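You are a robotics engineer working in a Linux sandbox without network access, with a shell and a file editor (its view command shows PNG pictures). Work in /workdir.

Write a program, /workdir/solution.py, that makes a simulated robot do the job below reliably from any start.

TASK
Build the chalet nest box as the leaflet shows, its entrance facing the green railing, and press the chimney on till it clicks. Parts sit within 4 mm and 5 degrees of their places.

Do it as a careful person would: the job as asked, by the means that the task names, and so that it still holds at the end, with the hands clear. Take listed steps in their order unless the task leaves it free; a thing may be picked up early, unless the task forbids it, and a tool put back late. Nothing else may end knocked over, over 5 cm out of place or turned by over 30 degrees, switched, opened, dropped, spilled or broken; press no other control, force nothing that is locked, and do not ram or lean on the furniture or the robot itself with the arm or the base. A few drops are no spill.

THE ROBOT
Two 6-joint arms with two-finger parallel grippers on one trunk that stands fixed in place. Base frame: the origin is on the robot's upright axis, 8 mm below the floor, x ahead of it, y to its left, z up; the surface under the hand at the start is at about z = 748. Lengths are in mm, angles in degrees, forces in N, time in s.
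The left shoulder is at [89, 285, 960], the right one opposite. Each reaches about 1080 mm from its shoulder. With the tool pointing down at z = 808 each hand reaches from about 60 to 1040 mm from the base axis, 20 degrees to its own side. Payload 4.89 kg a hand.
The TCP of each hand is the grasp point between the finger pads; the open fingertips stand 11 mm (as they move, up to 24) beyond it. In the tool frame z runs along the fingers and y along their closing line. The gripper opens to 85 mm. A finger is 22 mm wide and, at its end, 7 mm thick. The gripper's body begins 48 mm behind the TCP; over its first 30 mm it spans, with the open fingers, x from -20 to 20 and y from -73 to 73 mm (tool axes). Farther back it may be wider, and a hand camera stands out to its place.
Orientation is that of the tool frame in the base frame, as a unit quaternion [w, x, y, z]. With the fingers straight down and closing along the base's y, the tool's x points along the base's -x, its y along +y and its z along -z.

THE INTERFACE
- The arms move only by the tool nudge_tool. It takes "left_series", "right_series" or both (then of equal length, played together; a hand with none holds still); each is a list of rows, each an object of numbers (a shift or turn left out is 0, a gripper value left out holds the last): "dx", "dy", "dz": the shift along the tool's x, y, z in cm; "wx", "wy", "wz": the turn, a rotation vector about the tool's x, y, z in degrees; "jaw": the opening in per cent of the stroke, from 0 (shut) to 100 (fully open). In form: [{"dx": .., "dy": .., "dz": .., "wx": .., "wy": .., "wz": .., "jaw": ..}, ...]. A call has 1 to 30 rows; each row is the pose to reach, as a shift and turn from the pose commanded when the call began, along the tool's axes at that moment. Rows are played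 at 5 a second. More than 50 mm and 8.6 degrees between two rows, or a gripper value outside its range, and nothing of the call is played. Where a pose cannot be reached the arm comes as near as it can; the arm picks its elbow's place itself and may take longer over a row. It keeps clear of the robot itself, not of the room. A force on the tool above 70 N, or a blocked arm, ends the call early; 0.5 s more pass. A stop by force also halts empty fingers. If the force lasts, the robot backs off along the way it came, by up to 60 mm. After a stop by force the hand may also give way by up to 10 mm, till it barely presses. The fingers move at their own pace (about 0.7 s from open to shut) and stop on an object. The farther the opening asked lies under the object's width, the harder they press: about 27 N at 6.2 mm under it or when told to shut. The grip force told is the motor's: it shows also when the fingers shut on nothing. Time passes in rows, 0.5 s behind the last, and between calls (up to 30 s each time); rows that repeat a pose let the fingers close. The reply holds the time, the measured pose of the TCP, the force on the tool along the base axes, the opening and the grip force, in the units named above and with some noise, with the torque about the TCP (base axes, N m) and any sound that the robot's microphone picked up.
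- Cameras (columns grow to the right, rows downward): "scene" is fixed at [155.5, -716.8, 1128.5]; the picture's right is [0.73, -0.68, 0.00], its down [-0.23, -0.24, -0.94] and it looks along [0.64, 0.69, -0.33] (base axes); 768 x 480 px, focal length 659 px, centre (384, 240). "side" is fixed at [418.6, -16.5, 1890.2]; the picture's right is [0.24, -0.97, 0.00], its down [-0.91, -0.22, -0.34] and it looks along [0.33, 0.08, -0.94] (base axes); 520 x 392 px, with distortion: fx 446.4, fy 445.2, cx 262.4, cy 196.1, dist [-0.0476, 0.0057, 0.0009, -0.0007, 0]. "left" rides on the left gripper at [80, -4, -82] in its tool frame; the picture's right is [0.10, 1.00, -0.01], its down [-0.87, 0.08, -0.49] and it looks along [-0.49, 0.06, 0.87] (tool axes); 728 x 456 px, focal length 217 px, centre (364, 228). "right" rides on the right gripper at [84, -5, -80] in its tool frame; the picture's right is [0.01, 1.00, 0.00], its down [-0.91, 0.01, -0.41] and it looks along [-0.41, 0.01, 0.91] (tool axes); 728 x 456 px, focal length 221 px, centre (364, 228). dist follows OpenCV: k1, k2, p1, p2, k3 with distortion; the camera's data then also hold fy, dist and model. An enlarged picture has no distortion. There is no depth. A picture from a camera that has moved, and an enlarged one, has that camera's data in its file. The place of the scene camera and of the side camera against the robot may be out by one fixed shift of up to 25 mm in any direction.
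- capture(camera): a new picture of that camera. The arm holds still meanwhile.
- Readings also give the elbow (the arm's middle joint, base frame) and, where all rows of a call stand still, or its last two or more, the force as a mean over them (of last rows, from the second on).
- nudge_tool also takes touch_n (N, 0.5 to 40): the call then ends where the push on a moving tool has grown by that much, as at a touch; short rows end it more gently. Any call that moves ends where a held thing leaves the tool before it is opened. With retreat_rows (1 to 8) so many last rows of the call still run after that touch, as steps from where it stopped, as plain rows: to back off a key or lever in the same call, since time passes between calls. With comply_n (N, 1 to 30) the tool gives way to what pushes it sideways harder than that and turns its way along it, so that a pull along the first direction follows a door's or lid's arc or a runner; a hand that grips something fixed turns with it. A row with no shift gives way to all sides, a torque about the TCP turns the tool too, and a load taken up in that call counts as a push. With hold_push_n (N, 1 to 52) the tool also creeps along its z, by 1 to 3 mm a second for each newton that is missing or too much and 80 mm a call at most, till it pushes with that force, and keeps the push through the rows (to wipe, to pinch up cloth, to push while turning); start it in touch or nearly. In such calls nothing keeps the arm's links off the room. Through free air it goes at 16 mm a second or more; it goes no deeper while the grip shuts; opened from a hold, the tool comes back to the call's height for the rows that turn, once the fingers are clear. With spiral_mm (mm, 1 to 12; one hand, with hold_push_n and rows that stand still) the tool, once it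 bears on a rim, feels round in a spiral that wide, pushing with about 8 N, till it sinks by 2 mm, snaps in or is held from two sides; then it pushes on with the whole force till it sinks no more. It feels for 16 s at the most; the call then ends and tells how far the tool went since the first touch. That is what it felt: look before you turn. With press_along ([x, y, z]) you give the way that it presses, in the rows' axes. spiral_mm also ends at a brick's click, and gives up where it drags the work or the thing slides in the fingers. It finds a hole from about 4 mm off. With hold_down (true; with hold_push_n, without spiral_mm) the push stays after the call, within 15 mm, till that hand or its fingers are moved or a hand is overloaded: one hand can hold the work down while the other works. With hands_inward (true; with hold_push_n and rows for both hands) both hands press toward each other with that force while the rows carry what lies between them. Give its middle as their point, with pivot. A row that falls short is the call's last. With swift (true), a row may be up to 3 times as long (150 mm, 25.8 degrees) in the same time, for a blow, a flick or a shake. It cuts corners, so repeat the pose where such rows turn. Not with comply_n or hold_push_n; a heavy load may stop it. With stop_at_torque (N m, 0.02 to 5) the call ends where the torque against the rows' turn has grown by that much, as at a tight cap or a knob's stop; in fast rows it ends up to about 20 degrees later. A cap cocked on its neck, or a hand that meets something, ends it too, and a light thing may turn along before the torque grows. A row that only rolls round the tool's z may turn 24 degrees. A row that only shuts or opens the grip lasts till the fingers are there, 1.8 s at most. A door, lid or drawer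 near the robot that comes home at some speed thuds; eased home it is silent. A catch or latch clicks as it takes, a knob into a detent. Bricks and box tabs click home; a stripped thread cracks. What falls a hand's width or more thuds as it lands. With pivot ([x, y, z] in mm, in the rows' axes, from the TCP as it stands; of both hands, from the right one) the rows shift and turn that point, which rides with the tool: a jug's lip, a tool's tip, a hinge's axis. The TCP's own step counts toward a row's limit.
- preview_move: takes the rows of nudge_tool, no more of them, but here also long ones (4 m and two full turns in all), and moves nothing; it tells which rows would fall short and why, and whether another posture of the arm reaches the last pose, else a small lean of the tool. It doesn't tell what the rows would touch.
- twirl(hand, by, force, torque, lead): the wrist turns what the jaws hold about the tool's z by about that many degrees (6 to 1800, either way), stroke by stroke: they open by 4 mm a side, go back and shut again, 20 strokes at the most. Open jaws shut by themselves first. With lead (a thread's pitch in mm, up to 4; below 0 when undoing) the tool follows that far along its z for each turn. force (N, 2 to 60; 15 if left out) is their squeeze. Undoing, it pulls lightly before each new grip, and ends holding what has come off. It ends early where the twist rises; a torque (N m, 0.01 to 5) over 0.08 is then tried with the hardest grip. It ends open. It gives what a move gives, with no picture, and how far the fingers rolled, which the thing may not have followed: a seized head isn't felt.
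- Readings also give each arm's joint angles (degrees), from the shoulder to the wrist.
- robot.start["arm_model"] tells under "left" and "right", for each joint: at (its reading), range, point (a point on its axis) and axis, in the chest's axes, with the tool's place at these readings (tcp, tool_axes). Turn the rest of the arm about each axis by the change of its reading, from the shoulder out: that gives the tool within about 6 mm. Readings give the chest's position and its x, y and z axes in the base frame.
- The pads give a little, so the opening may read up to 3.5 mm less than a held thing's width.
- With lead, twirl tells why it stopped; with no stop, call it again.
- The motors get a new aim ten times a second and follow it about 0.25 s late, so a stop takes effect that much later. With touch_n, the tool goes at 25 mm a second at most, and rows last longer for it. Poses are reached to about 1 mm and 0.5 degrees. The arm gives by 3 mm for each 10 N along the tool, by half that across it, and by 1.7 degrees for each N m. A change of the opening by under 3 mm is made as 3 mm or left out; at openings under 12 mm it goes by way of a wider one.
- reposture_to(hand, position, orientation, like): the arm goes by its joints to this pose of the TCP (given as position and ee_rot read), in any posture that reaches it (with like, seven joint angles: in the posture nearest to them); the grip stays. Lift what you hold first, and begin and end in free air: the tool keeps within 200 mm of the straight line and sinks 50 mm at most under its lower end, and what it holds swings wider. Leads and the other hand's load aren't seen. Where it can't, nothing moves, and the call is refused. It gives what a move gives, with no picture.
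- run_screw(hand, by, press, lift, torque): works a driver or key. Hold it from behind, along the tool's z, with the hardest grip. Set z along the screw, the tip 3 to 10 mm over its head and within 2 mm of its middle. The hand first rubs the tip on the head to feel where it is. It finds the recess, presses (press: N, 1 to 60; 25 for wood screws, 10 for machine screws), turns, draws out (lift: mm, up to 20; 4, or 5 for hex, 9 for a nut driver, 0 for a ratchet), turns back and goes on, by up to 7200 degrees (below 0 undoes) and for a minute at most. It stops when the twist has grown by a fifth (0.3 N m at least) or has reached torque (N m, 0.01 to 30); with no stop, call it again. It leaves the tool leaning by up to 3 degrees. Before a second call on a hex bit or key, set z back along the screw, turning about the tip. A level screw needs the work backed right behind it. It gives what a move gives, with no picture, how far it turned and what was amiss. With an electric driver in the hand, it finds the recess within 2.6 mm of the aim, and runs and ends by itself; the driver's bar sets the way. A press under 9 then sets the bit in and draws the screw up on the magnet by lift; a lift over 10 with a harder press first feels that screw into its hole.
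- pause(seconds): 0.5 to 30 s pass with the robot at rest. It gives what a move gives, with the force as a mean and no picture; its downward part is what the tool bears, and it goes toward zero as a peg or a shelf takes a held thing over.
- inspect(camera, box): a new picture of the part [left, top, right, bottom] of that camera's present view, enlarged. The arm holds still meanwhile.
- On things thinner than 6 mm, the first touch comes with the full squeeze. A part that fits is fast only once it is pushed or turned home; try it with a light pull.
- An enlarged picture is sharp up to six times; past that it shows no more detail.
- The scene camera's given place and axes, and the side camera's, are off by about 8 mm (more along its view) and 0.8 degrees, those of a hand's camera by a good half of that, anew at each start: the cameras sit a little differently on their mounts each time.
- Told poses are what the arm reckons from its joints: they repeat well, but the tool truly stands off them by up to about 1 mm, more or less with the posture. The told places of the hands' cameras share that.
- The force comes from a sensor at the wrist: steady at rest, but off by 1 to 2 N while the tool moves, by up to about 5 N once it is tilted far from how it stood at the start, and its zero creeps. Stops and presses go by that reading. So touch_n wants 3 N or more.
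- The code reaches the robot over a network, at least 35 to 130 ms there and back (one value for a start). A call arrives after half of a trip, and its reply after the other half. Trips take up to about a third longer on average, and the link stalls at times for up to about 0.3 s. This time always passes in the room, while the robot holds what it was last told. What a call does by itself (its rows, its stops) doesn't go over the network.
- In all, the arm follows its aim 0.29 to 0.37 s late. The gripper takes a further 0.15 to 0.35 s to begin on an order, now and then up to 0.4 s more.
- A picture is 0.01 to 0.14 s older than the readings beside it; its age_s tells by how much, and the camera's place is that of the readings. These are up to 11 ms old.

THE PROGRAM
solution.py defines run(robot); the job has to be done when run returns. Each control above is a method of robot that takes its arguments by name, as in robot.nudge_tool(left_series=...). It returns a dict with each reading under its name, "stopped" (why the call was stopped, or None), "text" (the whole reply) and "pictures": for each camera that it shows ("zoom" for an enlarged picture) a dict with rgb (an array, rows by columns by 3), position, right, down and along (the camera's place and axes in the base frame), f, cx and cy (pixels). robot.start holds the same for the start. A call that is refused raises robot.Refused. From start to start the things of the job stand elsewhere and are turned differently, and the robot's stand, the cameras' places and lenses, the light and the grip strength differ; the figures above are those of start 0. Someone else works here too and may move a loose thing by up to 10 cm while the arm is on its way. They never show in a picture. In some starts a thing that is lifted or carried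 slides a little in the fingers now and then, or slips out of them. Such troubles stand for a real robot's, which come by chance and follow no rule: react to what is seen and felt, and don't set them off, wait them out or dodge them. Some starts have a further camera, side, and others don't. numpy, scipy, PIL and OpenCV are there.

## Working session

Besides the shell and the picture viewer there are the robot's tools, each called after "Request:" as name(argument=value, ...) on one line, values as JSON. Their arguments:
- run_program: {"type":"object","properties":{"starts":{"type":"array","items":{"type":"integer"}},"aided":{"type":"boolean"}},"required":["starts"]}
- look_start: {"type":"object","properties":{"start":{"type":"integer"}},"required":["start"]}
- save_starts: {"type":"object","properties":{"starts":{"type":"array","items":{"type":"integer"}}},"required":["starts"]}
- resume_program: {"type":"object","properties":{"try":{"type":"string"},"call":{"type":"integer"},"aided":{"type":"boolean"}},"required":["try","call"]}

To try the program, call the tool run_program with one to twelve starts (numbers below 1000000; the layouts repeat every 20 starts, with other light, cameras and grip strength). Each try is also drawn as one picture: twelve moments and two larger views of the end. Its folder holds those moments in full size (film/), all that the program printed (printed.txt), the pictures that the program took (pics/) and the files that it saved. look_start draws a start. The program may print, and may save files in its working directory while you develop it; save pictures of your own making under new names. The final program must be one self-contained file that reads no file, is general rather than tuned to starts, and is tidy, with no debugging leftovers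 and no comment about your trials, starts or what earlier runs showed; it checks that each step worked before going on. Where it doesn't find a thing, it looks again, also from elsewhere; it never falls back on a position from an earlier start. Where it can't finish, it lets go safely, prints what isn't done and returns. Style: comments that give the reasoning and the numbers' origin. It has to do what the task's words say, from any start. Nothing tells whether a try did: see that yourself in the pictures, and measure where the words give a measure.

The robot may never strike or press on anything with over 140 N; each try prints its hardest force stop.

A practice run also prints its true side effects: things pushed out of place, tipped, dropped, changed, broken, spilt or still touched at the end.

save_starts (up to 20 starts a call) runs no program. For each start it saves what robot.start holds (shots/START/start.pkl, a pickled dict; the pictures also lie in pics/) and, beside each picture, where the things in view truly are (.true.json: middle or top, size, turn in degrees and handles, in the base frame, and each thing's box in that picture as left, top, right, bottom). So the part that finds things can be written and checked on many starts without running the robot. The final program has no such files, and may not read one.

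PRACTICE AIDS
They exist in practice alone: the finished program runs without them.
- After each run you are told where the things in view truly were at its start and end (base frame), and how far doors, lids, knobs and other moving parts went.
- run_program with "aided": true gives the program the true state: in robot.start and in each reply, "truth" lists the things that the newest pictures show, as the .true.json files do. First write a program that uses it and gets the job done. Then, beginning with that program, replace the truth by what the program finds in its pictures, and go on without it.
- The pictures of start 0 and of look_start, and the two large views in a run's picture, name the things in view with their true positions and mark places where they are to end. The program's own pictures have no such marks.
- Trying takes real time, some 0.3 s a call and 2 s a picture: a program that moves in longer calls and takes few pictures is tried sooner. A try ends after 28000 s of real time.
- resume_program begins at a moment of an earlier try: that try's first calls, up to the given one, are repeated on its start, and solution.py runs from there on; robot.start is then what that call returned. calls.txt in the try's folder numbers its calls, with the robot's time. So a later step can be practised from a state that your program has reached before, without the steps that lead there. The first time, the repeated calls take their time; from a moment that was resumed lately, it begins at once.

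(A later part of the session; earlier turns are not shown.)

```bash
cd /workdir && cat src/40_search.py
```

```text
# ======================================================================================
# Finding things whose place is not known
# ======================================================================================

# The searched stretch of the base frame covers all that the arms can reach ahead of them.
MAP_CORNER, MAP_CELLS, CELL = np.array([100.0, -950.0]), (650, 1000), 2.0
LAYER = 10.0
TOLD_LEVEL = 748.0
MOUNT_DOUBT = np.array([5, 5, 7, 0.5, 0.5, 0.5])
SURE = 0.3    # a part that is there has a support of 0.5 to 0.9, one that is not has less than 0.2
BOX_SURE = 0.2    # many of the box's outlines have like wood behind them, so it scores less
FOUND = 0.45  # but the best of many wrong guesses comes to 0.4


def from_above(picture, image, height):
    """An image of the picture's size, laid on the map as if all of it lay at that height."""
    lens = np.array([[picture.focal, 0, picture.centre[0]], [0, picture.focal, picture.centre[1]], [0, 0, 1]])
    cells = np.array([[0, CELL, MAP_CORNER[0]], [CELL, 0, MAP_CORNER[1]], [0, 0, height], [0, 0, 1]])
    return cv2.warpPerspective(image, lens @ inverse(picture.pose)[:3] @ cells, MAP_CELLS[::-1],
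                               flags=cv2.INTER_LINEAR | cv2.WARP_INVERSE_MAP)


def open_view(picture, level, others=()):
    """1 at the pixels that look down on the table, at 25 degrees or more, past the fingers."""
    columns, rows = picture.size // 8
    pixels = lattice(np.arange(rows), np.arange(columns))[:, ::-1] * 8 + 3.5
    rays = picture.rays(pixels) @ picture.pose[:3, :3].T
    free = rays[:, 2] < -np.sin(np.radians(25))
    free[free] = picture.shows(picture.eye + rays[free] * (level - picture.eye[2]) / rays[free, 2:], others)
    return cv2.resize(free.reshape(rows, columns).astype(np.float32), tuple(picture.size.tolist())) ** 4


class Occupancy:
    """Where wood, red and green may be, in layers over the table.

    A cell is empty if a picture shows bare table through it.  A part of another colour in
    front of it tells nothing.
    """

    FAMILY = np.array([0, 0, 1, 2, -1])    # by COLOURS: both woods are one, white cannot be told

    def __init__(self, pictures, table, others=(), layers=6):
        self.table, level = table, table[2, 3]
        sums = np.zeros((layers, *MAP_CELLS, 4), np.float32)
        for picture in pictures:
            # Colours bleed by a few pixels; a part ends where its colour has faded to under a half.
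            strength = np.linalg.norm(hue_of(picture.rgb) - picture.camera.grey, axis=2)
            solid = ramp(strength - 0.45 * cv2.dilate(strength, np.ones((7, 7))), 0.05)
            solid = np.maximum(solid, picture.glare(picture.rgb))
            pale, brown, red, green = solid * np.moveaxis(picture.likeness(picture.rgb[:, :, None], np.arange(4)), 2, 0)
            wood = np.maximum(pale, brown)
            image = np.dstack([wood, red, green, 1 - np.max([wood, red, green], 0)])
            image = (image * open_view(picture, level, others)[..., None]).astype(np.float32)
            for layer in range(layers):
                sums[layer] += from_above(picture, image, level + (layer + 0.5) * LAYER)
        for layer in sums:
            against = 3 * layer[..., 3:] + 0.1 * layer.sum(2, keepdims=True) + 0.05
            layer /= layer + against
        self.cells = sums[..., :3].copy()

    def at(self, spots, offsets, family):
        """The cells at map spots (n x 2) plus offsets (m x 3, mm; z from the table): n x m."""
        strides = np.array(self.cells.strides) // self.cells.itemsize
        layer = np.clip(offsets[:, 2] // LAYER, 0, len(self.cells) - 1)
        steps = np.c_[layer, np.rint(offsets[:, :2] / CELL), family].astype(int)
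        return self.cells.take((spots @ strides[1:3])[:, None] + steps @ strides, mode="clip")

    def candidates(self, shape, rest, known, count, slack=4.0):
        """Free poses at which the shape, resting so, is filled and has air round it; best first."""
        family = self.FAMILY[shape.skin_colour]
        points, normals = apply(rest, shape.skin), shape.skin_normal @ rest[:3, :3].T
        # Where few views see past it, a part seems up to 5 mm fatter; so the air is also probed farther out.
        dice = np.random.default_rng(0)
        inner = points - 0.7 * slack * normals
        outer = points + (slack + dice.uniform(1, 7, (len(points), 1))) * normals
        inside = dice.permutation(np.flatnonzero(family >= 0))
        around = (family >= 0) & (shape.distance(apply(inverse(rest), outer)) > 0.7 * slack)
        # Each side and each colour counts alike, however small: the ends tell long from short.
        sides = [np.flatnonzero(around & (normals[:, axis] * way > 0.55)) for axis in (0, 1) for way in (-1, 1)]
        sides = [dice.permutation(side)[:14] for side in sides if len(side)]
        fills = [inside[family[inside] == one] for one in np.unique(family[inside])]
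        fills = [fill[:30] for fill in fills if len(fill) > 5]
        main = max(fills, key=len)
        core = main[np.argsort(np.linalg.norm(inner[main, :2], axis=1))[[0, -1, -2, -3]]]
        stride = int(slack // 3)
        spots = lattice(*[np.arange(0, n, stride) for n in MAP_CELLS]).astype(int)
        spots = spots[self.at(spots, inner[core[:1]] * UP, family[core[:1]])[:, 0] > 0.3]
        on_table = (MAP_CORNER + spots * CELL - self.table[:2, 3]) @ self.table[:2, :2]
        spots = spots[(np.abs(on_table) < TABLE_HALF).all(1)]
        found = [np.zeros((0, 4))]
        for yaw in range(0, 360, 3):
            filled, empty = apply(turn(z=yaw), inner), apply(turn(z=yaw), outer)
            likely = spots[self.at(spots, filled[core], family[core]).mean(1) > 0.4]
            score = (np.mean([self.at(likely, filled[fill], family[fill]).mean(1) for fill in fills], 0)
                     - np.mean([self.at(likely, empty[side], family[side]).mean(1) for side in sides], 0))
            found.append(np.c_[score, MAP_CORNER + likely * CELL, np.full(len(likely), yaw)][score > 0.22])
        found, poses = np.vstack(found), []
        while len(found) and len(poses) < count:
            _, x, y, yaw = found[found[:, 0].argmax()]
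            frame = shift(x, y, self.table[2, 3]) @ turn(z=yaw)
            if not any(overlap(Body("trial", shape, frame @ rest), body, 0.3) for body in known):
                poses.append(frame @ rest)
            apart = np.abs((found[:, 1:3] - [x, y]) @ frame[:2, :2])
            found = found[(apart > [0.5 * shape.radius, 14]).any(1) | (np.abs(wrapped(2 * (found[:, 3] - yaw))) > 40)]
        return poses


def resting(shape, lean):
    """The shape's pose when it is turned so, with its middle over the origin and its foot at z = 0."""
    middle, foot = apply(lean, shape.middle), apply(lean, shape.corners)[:, 2].min()
    return shift(-middle[0], -middle[1], -foot) @ lean


def overlap(first, second, share=0.08):
    """Whether two bodies claim the same room, with more than that share of either."""
    return near(first, second) and any(
        (a.distance(apply(b.pose, b.shape.skin - 3 * b.shape.skin_normal)) < 0).mean() > share
        for a, b in ((first, second), (second, first)))


def near(first, second):
    return np.linalg.norm(first.middle - second.middle) < first.shape.radius + second.shape.radius


def without(bodies, body):
    return [other for other in bodies if other is not body]


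def cameras_of(pictures):
    return list(dict.fromkeys(picture.camera for picture in pictures))


def table_hue(pictures):
    """The commonest hue among the pixels that are neither dark nor strongly coloured."""
    rgb = np.vstack([picture.rgb[:picture.size[1] * 2 // 3:4, ::4].reshape(-1, 3) for picture in pictures])
    hues = hue_of(rgb[(rgb[:, 1] > 60) & (rgb.max(1) < 245)])
    grey = np.array([0.03, 0.07], np.float32)    # the table is a slightly warm grey
    for radius in (0.2, 0.12, 0.08, 0.05, 0.05):
        grey = np.median(hues[np.linalg.norm(hues - grey, axis=1) < radius], 0)
    return grey


def features(picture):
    """Rays (in the camera's axes) through a picture's marked points, and their descriptions."""
    grey = cv2.cvtColor(picture.rgb, cv2.COLOR_RGB2GRAY).astype(np.uint8)
    finder = cv2.SIFT_create(1200, contrastThreshold=0.012, enable_precise_upscale=True)
    points, looks = finder.detectAndCompute(grey, None)
    rays = picture.rays(np.array([point.pt for point in points]))
    free = picture.shows(apply(picture.pose, 300 * rays))
    return rays[free], np.sqrt(looks / looks.sum(1, keepdims=True))[free]


def calibrate(pictures):
    """Set the cameras' mounts so that rays to the same marks meet.

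    A hand camera sits up to a centimetre off its told place, a joint has 0.8 mm of play.  The
    wood's grain and the leaflet's print serve as marks, so nothing need be recognised yet.
    """
    marks, pairs = [features(picture) for picture in pictures], []
    for i, j in itertools.combinations(range(len(pictures)), 2):
        unlike = 1 - marks[i][1] @ marks[j][1].T
        mate, nearest = unlike.argmin(1), np.partition(unlike, 1, axis=1)
        sure = (nearest[:, 0] < 0.55 * nearest[:, 1]) & (unlike.argmin(0)[mate] == np.arange(len(mate)))
        pairs.append((np.tile([i, j], (sure.sum(), 1)), np.stack([marks[i][0][sure], marks[j][0][mate[sure]]], 1)))
    views, rays = map(np.concatenate, zip(*pairs))
    cameras = cameras_of(pictures)

    def misses(mounts):
        """Set the mounts, and tell by how many pixels the two rays of each pair pass each other."""
        for camera, mount in zip(cameras, mounts.reshape(-1, 6)):
            camera.mount = motion(mount)
        poses = np.array([picture.pose for picture in pictures])[views]
        eyes, ways = poses[..., :3, 3], np.einsum("...ij,...j->...i", poses[..., :3, :3], rays)
        normals = np.cross((eyes[:, 0] - eyes[:, 1])[:, None], ways)
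        return pictures[0].focal * dot(normals[:, 0], ways[:, 1]) / np.linalg.norm(normals, axis=(1, 2))

    firmness = np.tile(MOUNT_DOUBT, len(cameras)) ** -2.0
    mounts = np.zeros(len(firmness))
    for tolerance in (6, 4, 3, 2, 1.5, 1, 0.7, 0.5, 0.4, 0.4):
        miss = misses(mounts)
        rates = np.array([(misses(mounts + 0.001 * one) - miss) / 0.001 for one in np.eye(len(mounts))])
        weighted = rates * (tolerance / (tolerance ** 2 + miss ** 2)) ** 2
        mounts -= np.linalg.solve(weighted @ rates.T + np.diag(firmness), weighted @ miss + firmness * mounts)
    misses(mounts)


def table_level(pictures):
    """The height at which the grain of the bare table, seen from all sides, falls together."""
    grains = []
    for picture in pictures:
        logs = np.log(picture.rgb.mean(2) + 10)
        grain = np.clip(logs - cv2.GaussianBlur(logs, (0, 0), 4), -0.05, 0.05)
        bare = cv2.erode(picture.likeness(cv2.blur(picture.rgb, (3, 3)), COLOURS.index("grey")), np.ones((9, 9)))
        grains.append((grain * bare * open_view(picture, TOLD_LEVEL)).astype(np.float32))

    def agreement(level):
        return np.square(sum(from_above(picture, grain, level) for picture, grain in zip(pictures, grains))).sum()

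    rough = max(TOLD_LEVEL + np.arange(-30, 25, 3), key=agreement)
    return max(rough + np.arange(-2, 2.1, 0.5), key=agreement)


def adjust(pictures, bodies, kit, reaches):
    """Refine the mounts, the table's height, the kit's size and the parts' places together."""
    cameras = cameras_of(pictures)
    doubt = np.r_[5, 0.05, np.tile(MOUNT_DOUBT / 3, len(cameras)), np.tile([5, 5, 5], len(bodies))]
    drift = np.zeros(len(doubt))
    mounts, places = np.split(np.arange(2, len(doubt)), [6 * len(cameras)])
    mounts, places = mounts.reshape(-1, 6), places.reshape(-1, 3)
    for reach in reaches:
        edges, rates = [], []
        for body, place in zip(bodies, places):
            for found in edges_in(best_pictures(pictures, body, 8), body, without(bodies, body), reach):
                rate = np.zeros((found.count, len(doubt)))
                rate[:, [*place, 0]] = found.rates(body.pose)[:, [0, 1, 5, 2]]
                rate[:, 1] = dot(found.points - body.pose[:3, 3], found.outward)
                rate[:, mounts[cameras.index(found.picture.camera)]] = -found.rates(found.picture.pose)
                edges.append(found)
                rates.append(rate)
        change = settle(edges, rates, doubt, 0 * drift, drift, reach / np.array([3, 3, 4, 5]))
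        drift += change
        kit = Kit(kit.scale * (1 + change[1]))
        bodies = [kit.body(body.kind, body.pose @ shift(x, y, change[0]) @ turn(z=yaw))
                  for body, (x, y, yaw) in zip(bodies, change[places])]
        for camera, mount in zip(cameras, change[mounts]):
            camera.mount = camera.mount @ motion(mount)
    return bodies, kit


def find_floor(pictures, occupancy):
    """The floor, with the kit of its size, and how well the pictures bear it out."""
    kits, found = [Kit(scale) for scale in (1.0, 0.92, 0.96, 1.04, 1.08)], [(0, None, None)]
    for pose in occupancy.candidates(kits[0].shapes["floor"], shift(x=-15), [], 3, slack=12):
        views = best_pictures(pictures, kits[0].body("floor", pose), 4)
        for kit in kits:
            floor = fit(kit.body("floor", pose), views, [], [10, 10, 2, 0.01, 0.01, 10], (16, 16, 0, 0, 0, 6))
            found.append((support(floor, views, []), floor, kit))
        if max(one[0] for one in found) > 0.35:
            break
    return max(found, key=lambda one: one[0])


def ring_shade(gable, pictures, others, scale):
    """The red in the ring's place over the red beside it: about 1 if plain, 0.4 at the entrance."""
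    ratios = []
    for picture, way in itertools.product(pictures, (1, -1)):
        face = gable.pose @ shift(0, way * THICK[1] * scale, RING_HEIGHT * scale) @ turn(x=-90 * way)
        if dot(unit(picture.eye - face[:3, 3]), face[:3, 2]) > 0.25:
            spokes = np.array([turn(z=angle)[:3, 0] for angle in range(0, 360, 20)]) * scale
            ring, beside = apply(face, spokes * RING_RADIUS), apply(face, spokes * (RING_RADIUS + 8))
            seen = picture.shows(ring, others) & picture.shows(beside, others)
            reds = picture.sample(picture.project(np.array([ring, beside]))[0])[..., 0]
            ratios += list((reds[0] / (reds[1] + 1))[seen])
    return np.median(ratios) if len(ratios) > 5 else None


def credit(body, pictures, others):
    """Its support, made comparable between kinds and poses.

    The chimney's white shaft hardly stands out from the table.  A body that need not be level
    gains a little by that freedom alone.
    """
    level = np.abs(body.pose[2, :3]).max() > 0.999999
    return support(body, pictures, others) * (1.25 if body.kind == "chimney" else 1) - (0 if level else 0.04)


def likeliest(kit, body, pictures, others):
    """The body or, if that fits better, a part of like shape at its place; with its credit."""
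    rivals = [body]
    if body.kind.endswith(("log", "gable")):
        rivals += [fit(kit.body(kind, body.pose), pictures, others, ON_TABLE, (18, 3, 0, 0, 0, 2))
                   for kind in ("long log", "short log", "plain gable") if kit.shapes[kind] is not body.shape]
    return max(((credit(one, pictures, others), one) for one in rivals), key=lambda option: option[0])


def refit_standing(body, pictures, others):
    """Close neighbours may have drawn a fit off, along or across; so try farther in both ways."""
    for search in ((5, 16, 0, 0, 0, 8), (30, 3, 0, 0, 0, 2)):
        body = max(body, fit(body, pictures, others, ON_TABLE, search), key=lambda one: support(one, pictures, others))
    return body


def refit_leaning(body, pictures, others):
    """The fit of a part that may lean on something, or lie with one end on it."""
    for search in ((0, 10, 10, 30, 0, 0), (0, 0, 10, 0, 12, 0), (0, 10, 0, 0, 0, 12), (20, 3, 3, 0, 0, 0), (0, 4, 4, 16, 0, 0)):
        moved = fit_motion([body], pictures, others, body.pose @ shift(*body.shape.middle), FREE, search)
        body = max(body, body.at(moved @ body.pose), key=lambda one: credit(one, pictures, others))
    return body


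def guesses_on_table(occupancy, pictures, known, body, rolls, count):
    """The body at the likeliest poses at which it rests on the table, rolled by one of those angles."""
    for roll in rolls:
        for pose in occupancy.candidates(body.shape, resting(body.shape, turn(x=roll)), known, count):
            guess = body.at(pose)
            views = best_pictures(pictures, guess, 4)
            for yaw in (0, 180) if body.kind == "roof board" or roll else (0,):
                yield fit(body.at(turned_about(guess.middle, yaw * UP, pose)), views, known, ON_TABLE,
                          (9, 9, 0, 0, 0, 400 / body.shape.radius))


def sift(guesses, pictures, kit, wanted, known, fallen):
    """The guesses that hold good.  The best are taken first; what they hide no longer counts against the others."""
    trials = [(support(body, views, known), body, views)
              for body in guesses for views in [best_pictures(pictures, body, 4)]]
    found, wanted, refitted = [], list(wanted), []
    while trials and wanted:
        trials.sort(key=lambda trial: -trial[0])
        rough = [trial for trial in trials[:6 if fallen else 1] if trial[1] not in refitted and trial[0] > SURE / 2]
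        score, body, views = (rough or trials)[0]
        trials = [trial for trial in trials if trial[1] is not body]
        if rough:
            body = refit_standing(body, views, known + found)
            body = refit_leaning(body, views, known + found) if fallen else body
            score, body = likeliest(kit, body, views, known + found)
            refitted.append(body)
            trials.append((score, body, views))
            continue
        if score < FOUND:
            break
        if "gable" in body.kind:
            shade = ring_shade(body, best_pictures(pictures, body, 10), known + found, kit.scale)
            if shade is None:
                continue
            body.kind = "entrance gable" if shade < 0.8 else "plain gable"
        if "log" in body.kind and tilt(body.pose) > 90:    # a log is the same either way up
            body.pose = body.pose @ shift(z=body.shape.high[2]) @ turn(x=180)
        if (body.kind in wanted and well_seen(body, views, known + found)
                and not any(overlap(body, other) for other in known + found)):
            wanted.remove(body.kind)
            found.append(body)
            trials = [(credit(one, views, known + found) if near(one, body) else score, one, views)
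                      for score, one, views in trials if not overlap(one, body)]
    return found


def samples(kit, kinds):
    """One body of each shape among those kinds."""
    return [kit.body(kind, np.eye(4)) for kind in sorted({kind.replace("entrance", "plain") for kind in kinds})]


def find_standing(pictures, occupancy, kit, wanted, known):
    guesses = [guess for body in samples(kit, wanted)
               for guess in guesses_on_table(occupancy, pictures, known, body, (0,), 25)]
    return sift(guesses, pictures, kit, wanted, known, fallen=False)


# The furniture, measured in the pictures: half the table top's depth and width; a wall stands
# 18 mm beyond its left end, and the balcony's rail, 300 mm higher, 45 mm beyond its far edge.
TABLE_HALF = np.array([394.0, 639.0])
WALL_Y, RAIL_X, RAIL_Z = 657.0, 439.0, 305.0


def to_table_edge(table, points):
    return (TABLE_HALF - np.abs(apply(inverse(table), points)[:, :2])).min()


def find_table(pictures, level):
    """The pose of the table top's middle, x away from the robot: the best-edged rectangle."""
    slopes, seen = np.zeros((2, *MAP_CELLS, 3), np.float32), np.zeros(MAP_CELLS, np.float32)
    for picture in pictures:
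        logs = cv2.GaussianBlur(from_above(picture, np.log(picture.rgb + 20), level), (0, 0), 2)
        valid = cv2.erode(from_above(picture, open_view(picture, level), level), np.ones((13, 13)))
        seen += valid
        # Slopes of what is not at this height lie elsewhere in each picture, and average out.
        slopes += np.array(np.gradient(logs, axis=(0, 1))) * valid[..., None]
    slopes /= seen[..., None] + 1
    middle = np.array(MAP_CELLS) / 2
    half_x, half_y = (TABLE_HALF / CELL).astype(int)
    best = (-1, None)
    for yaw in np.arange(-30, 30.1, 0.75):
        axes = turn(z=yaw)[:2, :2]
        warp = cv2.getRotationMatrix2D(tuple(middle[::-1]), -yaw, 1)
        along_x, along_y = (cv2.warpAffine(np.minimum(np.abs(np.tensordot(axis.astype(np.float32), slopes, 1)).sum(2), 0.08),
                                           warp, MAP_CELLS[::-1]) for axis in axes.T)
        long_sides = np.pad(cv2.blur(along_x, (2 * half_y, 1), borderType=cv2.BORDER_CONSTANT), ((half_x, half_x), (0, 0)))
        ends = np.pad(cv2.blur(along_y, (1, 2 * half_x), borderType=cv2.BORDER_CONSTANT), ((0, 0), (half_y, half_y)))
        score = (np.sqrt(np.abs([long_sides[:-2 * half_x], long_sides[2 * half_x:],
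                                 ends[:, :-2 * half_y], ends[:, 2 * half_y:]]))).sum(0)
        if score.max() > best[0]:
            cell = middle + axes @ (np.unravel_index(score.argmax(), score.shape) - middle)
            best = (score.max(), shift(*(MAP_CORNER + cell * CELL), level) @ turn(z=yaw))
    return best[1]


def find_leaflet(pictures, table):
    """It leans at 60 degrees behind the table's middle, and is about an A3 sheet: 420 by 297 mm."""
    def fitted(size, pose, search):
        sheet = Shape([block((0, 297 * size), (-210 * size, 210 * size), (-3, 0), "white", pose=turn(y=-60))])
        return fit(Body("leaflet", sheet, pose), pictures, [], ON_TABLE, search)

    best = functools.partial(max, key=lambda one: support(one, pictures, []))
    rough = best(fitted(0.97, table @ shift(200, y), (30, 25, 0, 0, 0, 6)) for y in range(-120, 121, 40))
    return best(fitted(size, rough.pose, (3, 40, 0, 0, 0, 0)) for size in np.arange(0.92, 1.08, 0.01))


def furniture_at(table, leaflet):
    """What the arms have to keep off."""
    room = Shape([block((-900, 900), (WALL_Y, WALL_Y + 300), (-100, 2000)),
                  block((RAIL_X, RAIL_X + 300), (-2000, 2000), (-100, RAIL_Z))], visible=False)
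    top = Shape([block((-TABLE_HALF[0], TABLE_HALF[0]), (-2000, TABLE_HALF[1]), (-300, 0))], visible=False)
    x, y, z = leaflet.shape.high
    stand = Shape([Prism([(0, 0), (x, z + 5), (200, 0)], (-y, y), "white")])
    return [Body("leaflet", stand, leaflet.pose, 3), Body("wall and rail", room, table), Body("table", top, table)]
```

```bash
cd /workdir && cat src/70_bench.py src/45_fallen.py
```

```text
# ======================================================================================
# The bench: what stands where, kept up to date by looking
# ======================================================================================


# The first views of the left hand as (x, y, yaw, tilt); the right hand's are their mirror image.
# They are taken 330 mm over the table, which is above the leaflet's top, and differ in heading
# and tilt so that the camera's error can be told from the scene.
FIRST_VIEWS = ((600, 300, 180, 0), (780, 300, 90, 15), (560, 290, 120, 22), (790, 200, 175, 5),
               (700, 190, 265, 8), (540, 260, 220, 12))


class Bench:
    def __init__(self, robot):
        self.robot = robot
        self.arms = [Arm(robot, hand) for hand in HANDS]
        self.scene_camera = Camera()
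        self.dice = np.random.default_rng(0)    # so that a second look is taken from elsewhere
        self.kit = self.table = self.floor = None
        self.furniture, self.loose = [], []
        self.built = []    # bodies whose poses are given in the floor's frame

    def other(self, arm):
        return self.arms[1 - self.arms.index(arm)]

    def box(self):
        """The nest box as far as it is built."""
        return [self.floor] + [body.at(self.floor.pose @ body.pose) for body in self.built]

    def standing(self):
        """All that may hide a part, other than the box."""
        return self.furniture[:1] + self.loose

    def obstacles(self):
        return self.furniture + self.loose + (self.box() if self.floor else [])

    def over_floor(self, part):
        return self.floor.shape.distance(apply(inverse(self.floor.pose), part.corners) * [1, 1, 0] + DECK / 2 * UP).min() < 0

    @staticmethod
    def loads(*arms):
        return [arm.load() for arm in arms if arm.held]

    # ---- moving through the air ----

    def fly(self, arm, goal, gap=None):
        """Take the hand to the goal.  Whether there is a way."""
        obstacles = self.obstacles() + [self.other(arm).as_body()] + self.loads(self.other(arm))
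        for berth in (25, 12):
            poses = route(arm, goal, arm.gap if gap is None else max(gap, arm.gap), obstacles, berth)
            if poses is not None:
                if arm.play(poses, gap):
                    raise Trouble(arm.reading["stopped"], arm.pose[:3, 3])
                return True
        return False

    def reach(self, arm, goal, gap=None):
        """As fly, but the other hand makes way first."""
        self.park(self.other(arm), [goal])
        return self.fly(arm, goal, gap)

    def travel(self, arm, goal, gap=None):
        if not self.reach(arm, goal, gap):
            raise Trouble(f"the {arm.hand} hand finds no free way")

    def parking_spots(self, arm):
        """High and to its own side, above the scene camera's view; then farther and farther back."""
        return [arm.posed([x, self.table[1, 3] * share + y * arm.side, self.table[2, 3] + z], -UP, 0)
                for x, y, z, share in ((550, 380, 420, 1), (420, 450, 480, 0.5), (290, 480, 520, 0))]

    def park(self, arm, goals=()):
        """Take the hand out of the way of the other one, which is bound for those goals."""
        busy = self.other(arm)
        keep_off = self.furniture + [busy.as_body(shift(z=rise) @ pose, 10) for pose in [busy.aim, *goals]
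                                     for rise in (0, 80)]
        spots = np.array(self.parking_spots(arm))
        for spot in spots[np.argsort(-np.minimum(arm.clearance(spots, STROKE, keep_off, arm.held), 35), kind="stable")]:
            if np.linalg.norm(arm.aim[:3, 3] - spot[:3, 3]) < 20 or self.fly(arm, spot):
                return

    # ---- taking pictures ----

    def look(self, arm):
        """A hand camera's whole view."""
        rows, columns = self.robot.start["pictures"][arm.hand]["rgb"].shape[:2]
        data = self.robot.inspect(camera=arm.hand, box=[0, 0, columns, rows])["pictures"]["zoom"]
        return Picture(data, arm.camera, [arm.gripper(), self.other(arm).gripper()])

    def watch(self, point, half_width):
        """The scene camera's view of the room round a point, enlarged."""
        whole = Picture(self.robot.start["pictures"]["scene"], self.scene_camera)
        pixel, depth = whole.project(point)
        half = whole.size * np.clip(half_width * whole.focal / depth / whole.size[0], 1 / 12, 1 / 2)
        pixel = np.clip(pixel, half, whole.size - half)
        box = np.r_[pixel - half, pixel + half].round().astype(int).tolist()
        data = self.robot.inspect(camera="scene", box=box)["pictures"]["zoom"]
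        screens = [body for arm in self.arms for body in (arm.gripper(), arm.as_body(smallest=25, share=0.65))]
        return Picture(data, self.scene_camera, screens)

    def glance(self, point, azimuth, slant=25.0, distance=330.0):
        """A picture of the point from that side, or from as near to it as a hand can get."""
        arm = min(self.arms, key=lambda one: abs(one.base[1] - point[1]) + 400 * bool(one.held))
        for draw_in, rise in itertools.product(range(0, 320, 45), (0, 80)):
            eye = point + distance * (turn(z=azimuth) @ turn(y=slant))[:3, 2] + rise * UP
            eye[:2] += draw_in * unit(arm.base + [300, 0, 0] - eye)[:2]
            # Past the fingers, the camera's view centres 12 degrees off the tool's axis.
            poses = np.array([shift(*eye) @ turn(*swing(-UP, point - eye)) @ turn(z=yaw) @ turn(y=192)
                              @ shift(-82, 4, 81) for yaw in range(0, 360, 30)])
            poses = poses[arm.reaches(poses) & (arm.clearance(poses, STROKE, self.obstacles(), arm.held) > 30)]
            if len(poses) and self.reach(arm, poses[np.abs(arm.roll(poses)).argmin()], None if arm.held else STROKE):
                picture = self.look(arm)
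                picture.screens += self.loads(arm)
                return [picture]
        return []

    def look_round(self, point):
        first = self.dice.uniform(20, 70)
        pictures = [picture for side in range(0, 360, 90) for picture in self.glance(point, first + side)]
        if not pictures:
            raise Trouble("no hand can get to where it has to look")
        return pictures

    def look_over_table(self, ys):
        return [picture for y in ys for x, azimuth in ((-120, 180), (150, 0))
                for picture in self.glance(apply(self.table, [x, y, 0]), azimuth + 60 * np.sign(x * y), 12, 390)]

    # ---- finding things ----

    def survey(self):
        """Calibrate the cameras and find the table, the floor and the parts."""
        pictures = []
        for x, y, yaw, tilt in FIRST_VIEWS:
            for arm in self.arms:
                arm.go(shift(x, 25 + y * arm.side, TOLD_LEVEL + 330) @ turn(z=yaw * arm.side) @ turn(x=180)
                       @ turn(y=tilt), gap=STROKE)
                pictures.append(self.look(arm))
        for arm in self.arms:
            arm.camera.grey = table_hue([picture for picture in pictures if picture.camera is arm.camera])
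        calibrate(pictures)
        self.table = find_table(pictures, table_level(pictures))
        self.furniture = furniture_at(self.table, find_leaflet(pictures, self.table))
        for ys in ((-380, 420), (-130, 130), (-260, 0, 260)):
            pictures += self.look_over_table(ys)
            occupancy = Occupancy(pictures, self.table, self.standing())
            score, floor, kit = find_floor(pictures, occupancy)
            if score > BOX_SURE:
                break
        else:
            raise Trouble("the floor is not to be seen")
        (floor,), kit = adjust(pictures, [floor], kit, (4, 2.5))
        parts = find_standing(pictures, occupancy, kit, [kind for kind, _ in kit.steps], [floor] + self.standing())
        (self.floor, *self.loose), self.kit = adjust(pictures, [floor] + parts, kit, (3, 2, 2))
        self.table[2, 3] = self.floor.pose[2, 3]
        self.search(pictures)
        self.set_up_scene_camera()

    def set_up_scene_camera(self):
        """Its place is told to some 40 mm only; the parts just found tell it better."""
        for arm in self.arms:
            self.park(arm)
        picture = self.watch(self.floor.middle, 330)
        bare = apply(self.floor.pose, lattice(range(-350, 350, 15), range(-350, 350, 15), [0]))
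        bare = bare[picture.shows(bare, self.standing() + self.box())]
        self.scene_camera.grey = np.median(hue_of(picture.sample(picture.project(bare)[0][None])[0]), 0)
        self.anchor(picture, self.box() + self.loose, [], [30, 30, 20, 1.5, 1.5, 1], (60, 60, 0, 0, 0, 0))
        self.anchor(picture, self.box() + self.loose, [], [30, 30, 20, 1.5, 1.5, 1], (4, 4, 40, 0, 0, 2))

    def anchor(self, picture, bodies, others, doubt, search):
        """Shift the picture's camera so that the bodies show where they are known to be."""
        frame = shift(*bodies[0].middle - picture.eye) @ picture.pose
        moved = fit_motion(bodies, [picture], others, frame, doubt, search)
        picture.camera.mount = inverse(picture.told) @ inverse(moved) @ picture.pose

    def missing(self):
        kinds = [kind for kind, _ in self.kit.steps]
        for body in self.built + self.loose + self.loads(*self.arms):
            kinds.remove(body.kind)
        return kinds

    def search(self, pictures):
        """Look for the missing parts; each one that is found may explain what hid another."""
        while self.missing():
            found = find_anyhow(pictures, self.table, self.kit, self.missing(), self.standing() + self.box())
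            if not found:
                break
            self.loose += found

    def follow_parts(self, pictures):
        """Refit the loose parts that these pictures show well, and forget those that are gone."""
        for part in list(self.loose):
            others = without(self.standing(), part) + self.box()
            views = [picture for picture in best_pictures(pictures, part, 4)
                     if np.linalg.norm(picture.eye - part.middle) < 500]
            if not well_seen(part, views, others):
                continue
            moved = fit(part, views, others, ON_TABLE / 5, (3, 3, 0, 0, 0, 2))
            if support(moved, views, others) > SURE:
                part.pose = moved.pose
            else:
                self.loose.remove(part)

    def follow_box(self, pictures, others, search=(3, 3, 0, 0, 0, 0)):
        """Refit the box, which slides at a push of 5 N.  Whether it is still about where it was."""
        moved = fit_motion(self.box(), pictures, others, self.floor.pose, [2, 2, 0.3, 0.01, 0.01, 1], search)
        box = [body.at(moved @ body.pose) for body in self.box()]
        found = joint_support(box, pictures, others) > BOX_SURE
        if found:
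            self.floor.pose = box[0].pose
        return found

    def take_stock(self, pictures):
        """Bring what is known up to date with these pictures."""
        views, before = best_pictures(pictures, self.floor, 4), self.floor.pose
        if np.mean([view.shows(self.floor.corners) for view in views]) > 0.5 and not self.follow_box(views, self.standing()):
            occupancy = Occupancy(pictures, self.table, self.furniture[:1])
            for pose in [before] + occupancy.candidates(self.floor.shape, shift(x=-15), [], 3, slack=12):
                self.floor.pose = pose
                if self.follow_box(views, self.standing(), (16, 16, 0, 0, 0, 6)):
                    break
            else:
                self.floor.pose = before
        self.follow_parts(pictures)
        self.search(pictures)


# ======================================================================================
# Finding a part that has fallen, and may lie on or lean against anything, by its long edges
# ======================================================================================


class Lines:
    """The straight edges in a picture that border on a part's colour and belong to nothing known."""

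    WAYS = 12    # directions are told apart to 15 degrees

    def __init__(self, picture, known):
        self.picture = picture
        brightness = 95 * (np.log(picture.rgb.mean(2) + 20) - 3)
        colour = 100 * np.linalg.norm(hue_of(picture.rgb) - picture.camera.grey, axis=2)
        finder = cv2.createLineSegmentDetector(quant=1.0)
        ends = np.vstack([finder.detect(np.clip(image, 0, 255).astype(np.uint8))[0].reshape(-1, 2, 2)
                          for image in (brightness, colour)])
        ends = ends[np.linalg.norm(ends[:, 1] - ends[:, 0], axis=1) > 7]
        pixels, way = np.linspace(ends[:, 0], ends[:, 1], 7, axis=1), unit(ends[:, 1:] - ends[:, :1])
        beside = np.array([picture.sample(pixels + side * way[..., ::-1] * [1, -1]) for side in (-2.5, 2.5)])
        coloured = picture.likeness(beside[..., None, :], np.arange(4)).mean(2).max((0, 2)) > 0.5
        dashes = [np.zeros((0, 2, 2))]
        for body in known:
            for found in edges_in([picture], body, without(known, body), 1):
                along = found.across[:, ::-1] * [1, -1] * 6 * found.per_mm[:, None]
                dashes.append(np.stack([found.pixels - along, found.pixels + along], 1))
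        self._chart(np.vstack(dashes))
        self.ends = ends[coloured & ((self._distance(pixels, way) < 1.5).mean(1) < 0.6)]
        self._chart(self.ends)

    def _way(self, vectors):
        return np.arctan2(vectors[..., 1], vectors[..., 0]) / np.pi * self.WAYS

    def _chart(self, lines):
        """For each direction and pixel, the distance to the nearest of the lines that run about so."""
        charts = np.ones((self.WAYS, *self.picture.size[::-1]), np.uint8)
        for (start, end), way in zip(np.rint(lines).astype(int).tolist(), self._way(lines[:, 1] - lines[:, 0])):
            for one in (np.floor(way), np.ceil(way)):
                cv2.line(charts[int(one) % self.WAYS], start, end, 0)
        self.charts = np.array([cv2.distanceTransform(chart, cv2.DIST_L2, 3) for chart in charts])
        self.charts[:, [0, -1]] = self.charts[:, :, [0, -1]] = np.inf

    def _distance(self, pixels, vectors):
        column, row = np.moveaxis(np.clip(pixels + 0.5, 0, self.picture.size - 1).astype(int), -1, 0)
        return self.charts[np.rint(self._way(vectors)).astype(int) % self.WAYS, row, column]

    def nearness(self, points, tangents, tolerance):
        """1 where an edge through the point would lie on one of the lines, 0 from so many pixels off."""
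        pixels = self.picture.project(points)[0]
        return np.maximum(1 - self._distance(pixels, self.picture.project(points + tangents)[0] - pixels) / tolerance, 0)


def lines_in_space(sights, table, known, count=24):
    """The ends of the longest edges that three or more of the pictures agree on."""
    eyes = np.vstack([np.tile(sight.picture.eye, (len(sight.ends), 1)) for sight in sights])
    rays = np.vstack([sight.picture.rays(sight.ends.reshape(-1, 2)) @ sight.picture.pose[:3, :3].T
                      for sight in sights]).reshape(-1, 2, 3)
    normals, found, lines = np.cross(rays[:, 0], rays[:, 1]), [], []
    for eye, pair in zip(eyes, rays):
        # An edge and its eye span a plane; the rays to its ends in another picture cut that plane.
        ends = eye + (dot(normals, eyes - eye)[:, None] / (normals @ pair.T + 1e-9))[..., None] * pair
        lengths = np.linalg.norm(ends[:, 1] - ends[:, 0], axis=1)
        over_table = np.abs(apply(inverse(table), ends) - 130 * UP) < [*TABLE_HALF, 134]
        likely = over_table.all((1, 2)) & (lengths > 20) & (lengths < 230)
        if likely.any():
            ends, lengths = ends[likely], lengths[likely]
            points, way = np.linspace(ends[:, 0], ends[:, 1], 8, axis=1), unit(ends[:, 1:] - ends[:, :1])
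            votes = sum(sight.nearness(points, way, 3).mean(1) for sight in sights)
            found.append(((votes.max() - 1.8) * np.sqrt(lengths[votes.argmax()]), ends[votes.argmax()]))
    for score, ends in sorted(found, key=lambda one: -one[0]):
        if score < 0 or len(lines) == count:
            break
        repeated = any(np.linalg.norm(np.cross(ends - a, unit(b - a)), axis=1).max() < 4 for a, b in lines)
        # Grain, print and shadows lie on what is known.
        if not repeated and np.min([body.distance(np.linspace(*ends, 4)) for body in known], 0).max() > 3:
            lines.append(ends)
    return lines


def poses_along(shape, start, end):
    """The poses of a shape with one of its longest edges on that line."""
    way, length = unit(end - start), np.linalg.norm(end - start)
    frame = shift(*(start + end) / 2) @ turn(*swing([1, 0, 0], way))
    lengthwise = (np.abs(shape.tangent[:, 0]) > 0.99)
    rails, counts = np.unique(shape.edge[lengthwise, 1:].round(), axis=0, return_counts=True)
    rolls = np.array([turn(x=roll) @ turn(z=yaw) @ shift(0, -y, -z) for roll in range(0, 360, 10)
                      for y, z in rails[counts > 0.6 * counts.max()] for yaw in (0, 180)])
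    slack = int(max(shape.high[0] - length / 2 + 5, 0) // 10)
    return np.vstack([frame @ shift(10 * step) @ rolls for step in range(-slack, slack + 1)])


def guesses_by_lines(sights, lines, known, level, body, count=10):
    """The body at the free poses at which most of its edges lie on unexplained lines."""
    shape = body.shape
    some = np.random.default_rng(0).permutation(len(shape.edge))
    poses = np.vstack([np.zeros((0, 4, 4))] + [poses_along(shape, *line) for line in lines])
    poses = poses[(poses[:, 2, :3] @ shape.corners.T).min(1) + poses[:, 2, 3] > level - 5]
    for index, kept in ((some[:40], 3000), (some[:200], 1000)):    # a few points first, for speed
        rotations, score = poses[:, :3, :3].transpose(0, 2, 1), 0
        points, tangents = shape.edge[index] @ rotations + poses[:, None, :3, 3], shape.tangent[index] @ rotations
        for sight in sights:
            look = np.einsum("nij,nj->ni", rotations, sight.picture.eye - poses[:, :3, 3])[:, None] - shape.edge[index]
            facing = np.maximum(dot(look, shape.first[index]), dot(look, shape.second[index])) > 0
            score = score + (sight.nearness(points, tangents, 4) * facing).sum(1) / (facing.sum(1) + 1)
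        poses = poses[np.argsort(-score)[:kept]]
    guesses = []
    while len(poses) and len(guesses) < count:
        guess, poses = body.at(poses[0]), poses[1:]
        if not any(overlap(guess, other) for other in known):
            guesses.append(guess)
            apart = np.linalg.norm(poses[:, :3, :3] @ shape.middle + poses[:, :3, 3] - guess.middle, axis=1)
            poses = poses[(apart > 16) | (np.abs(poses[:, :3, 2] @ guess.pose[:3, 2]) < 0.9)]
    return guesses


def find_anyhow(pictures, table, kit, wanted, known):
    """Parts of the wanted kinds that are not yet known, however they stand or lie."""
    occupancy, sights = Occupancy(pictures, table, known), [Lines(picture, known) for picture in pictures[-8:]]
    lines, guesses = lines_in_space(sights, table, known), []
    for body in samples(kit, wanted):
        rolls = {"roof board": (0,), "chimney": (0, 90, 180)}.get(body.kind, (0, 90))
        guesses += guesses_on_table(occupancy, pictures, known, body, rolls, 6)
        guesses += [fit(guess, best_pictures(pictures, guess, 4), known, FREE)
                    for guess in guesses_by_lines(sights, lines, known, table[2, 3], body)]
    return sift(guesses, pictures, kit, wanted, known, fallen=True)
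```

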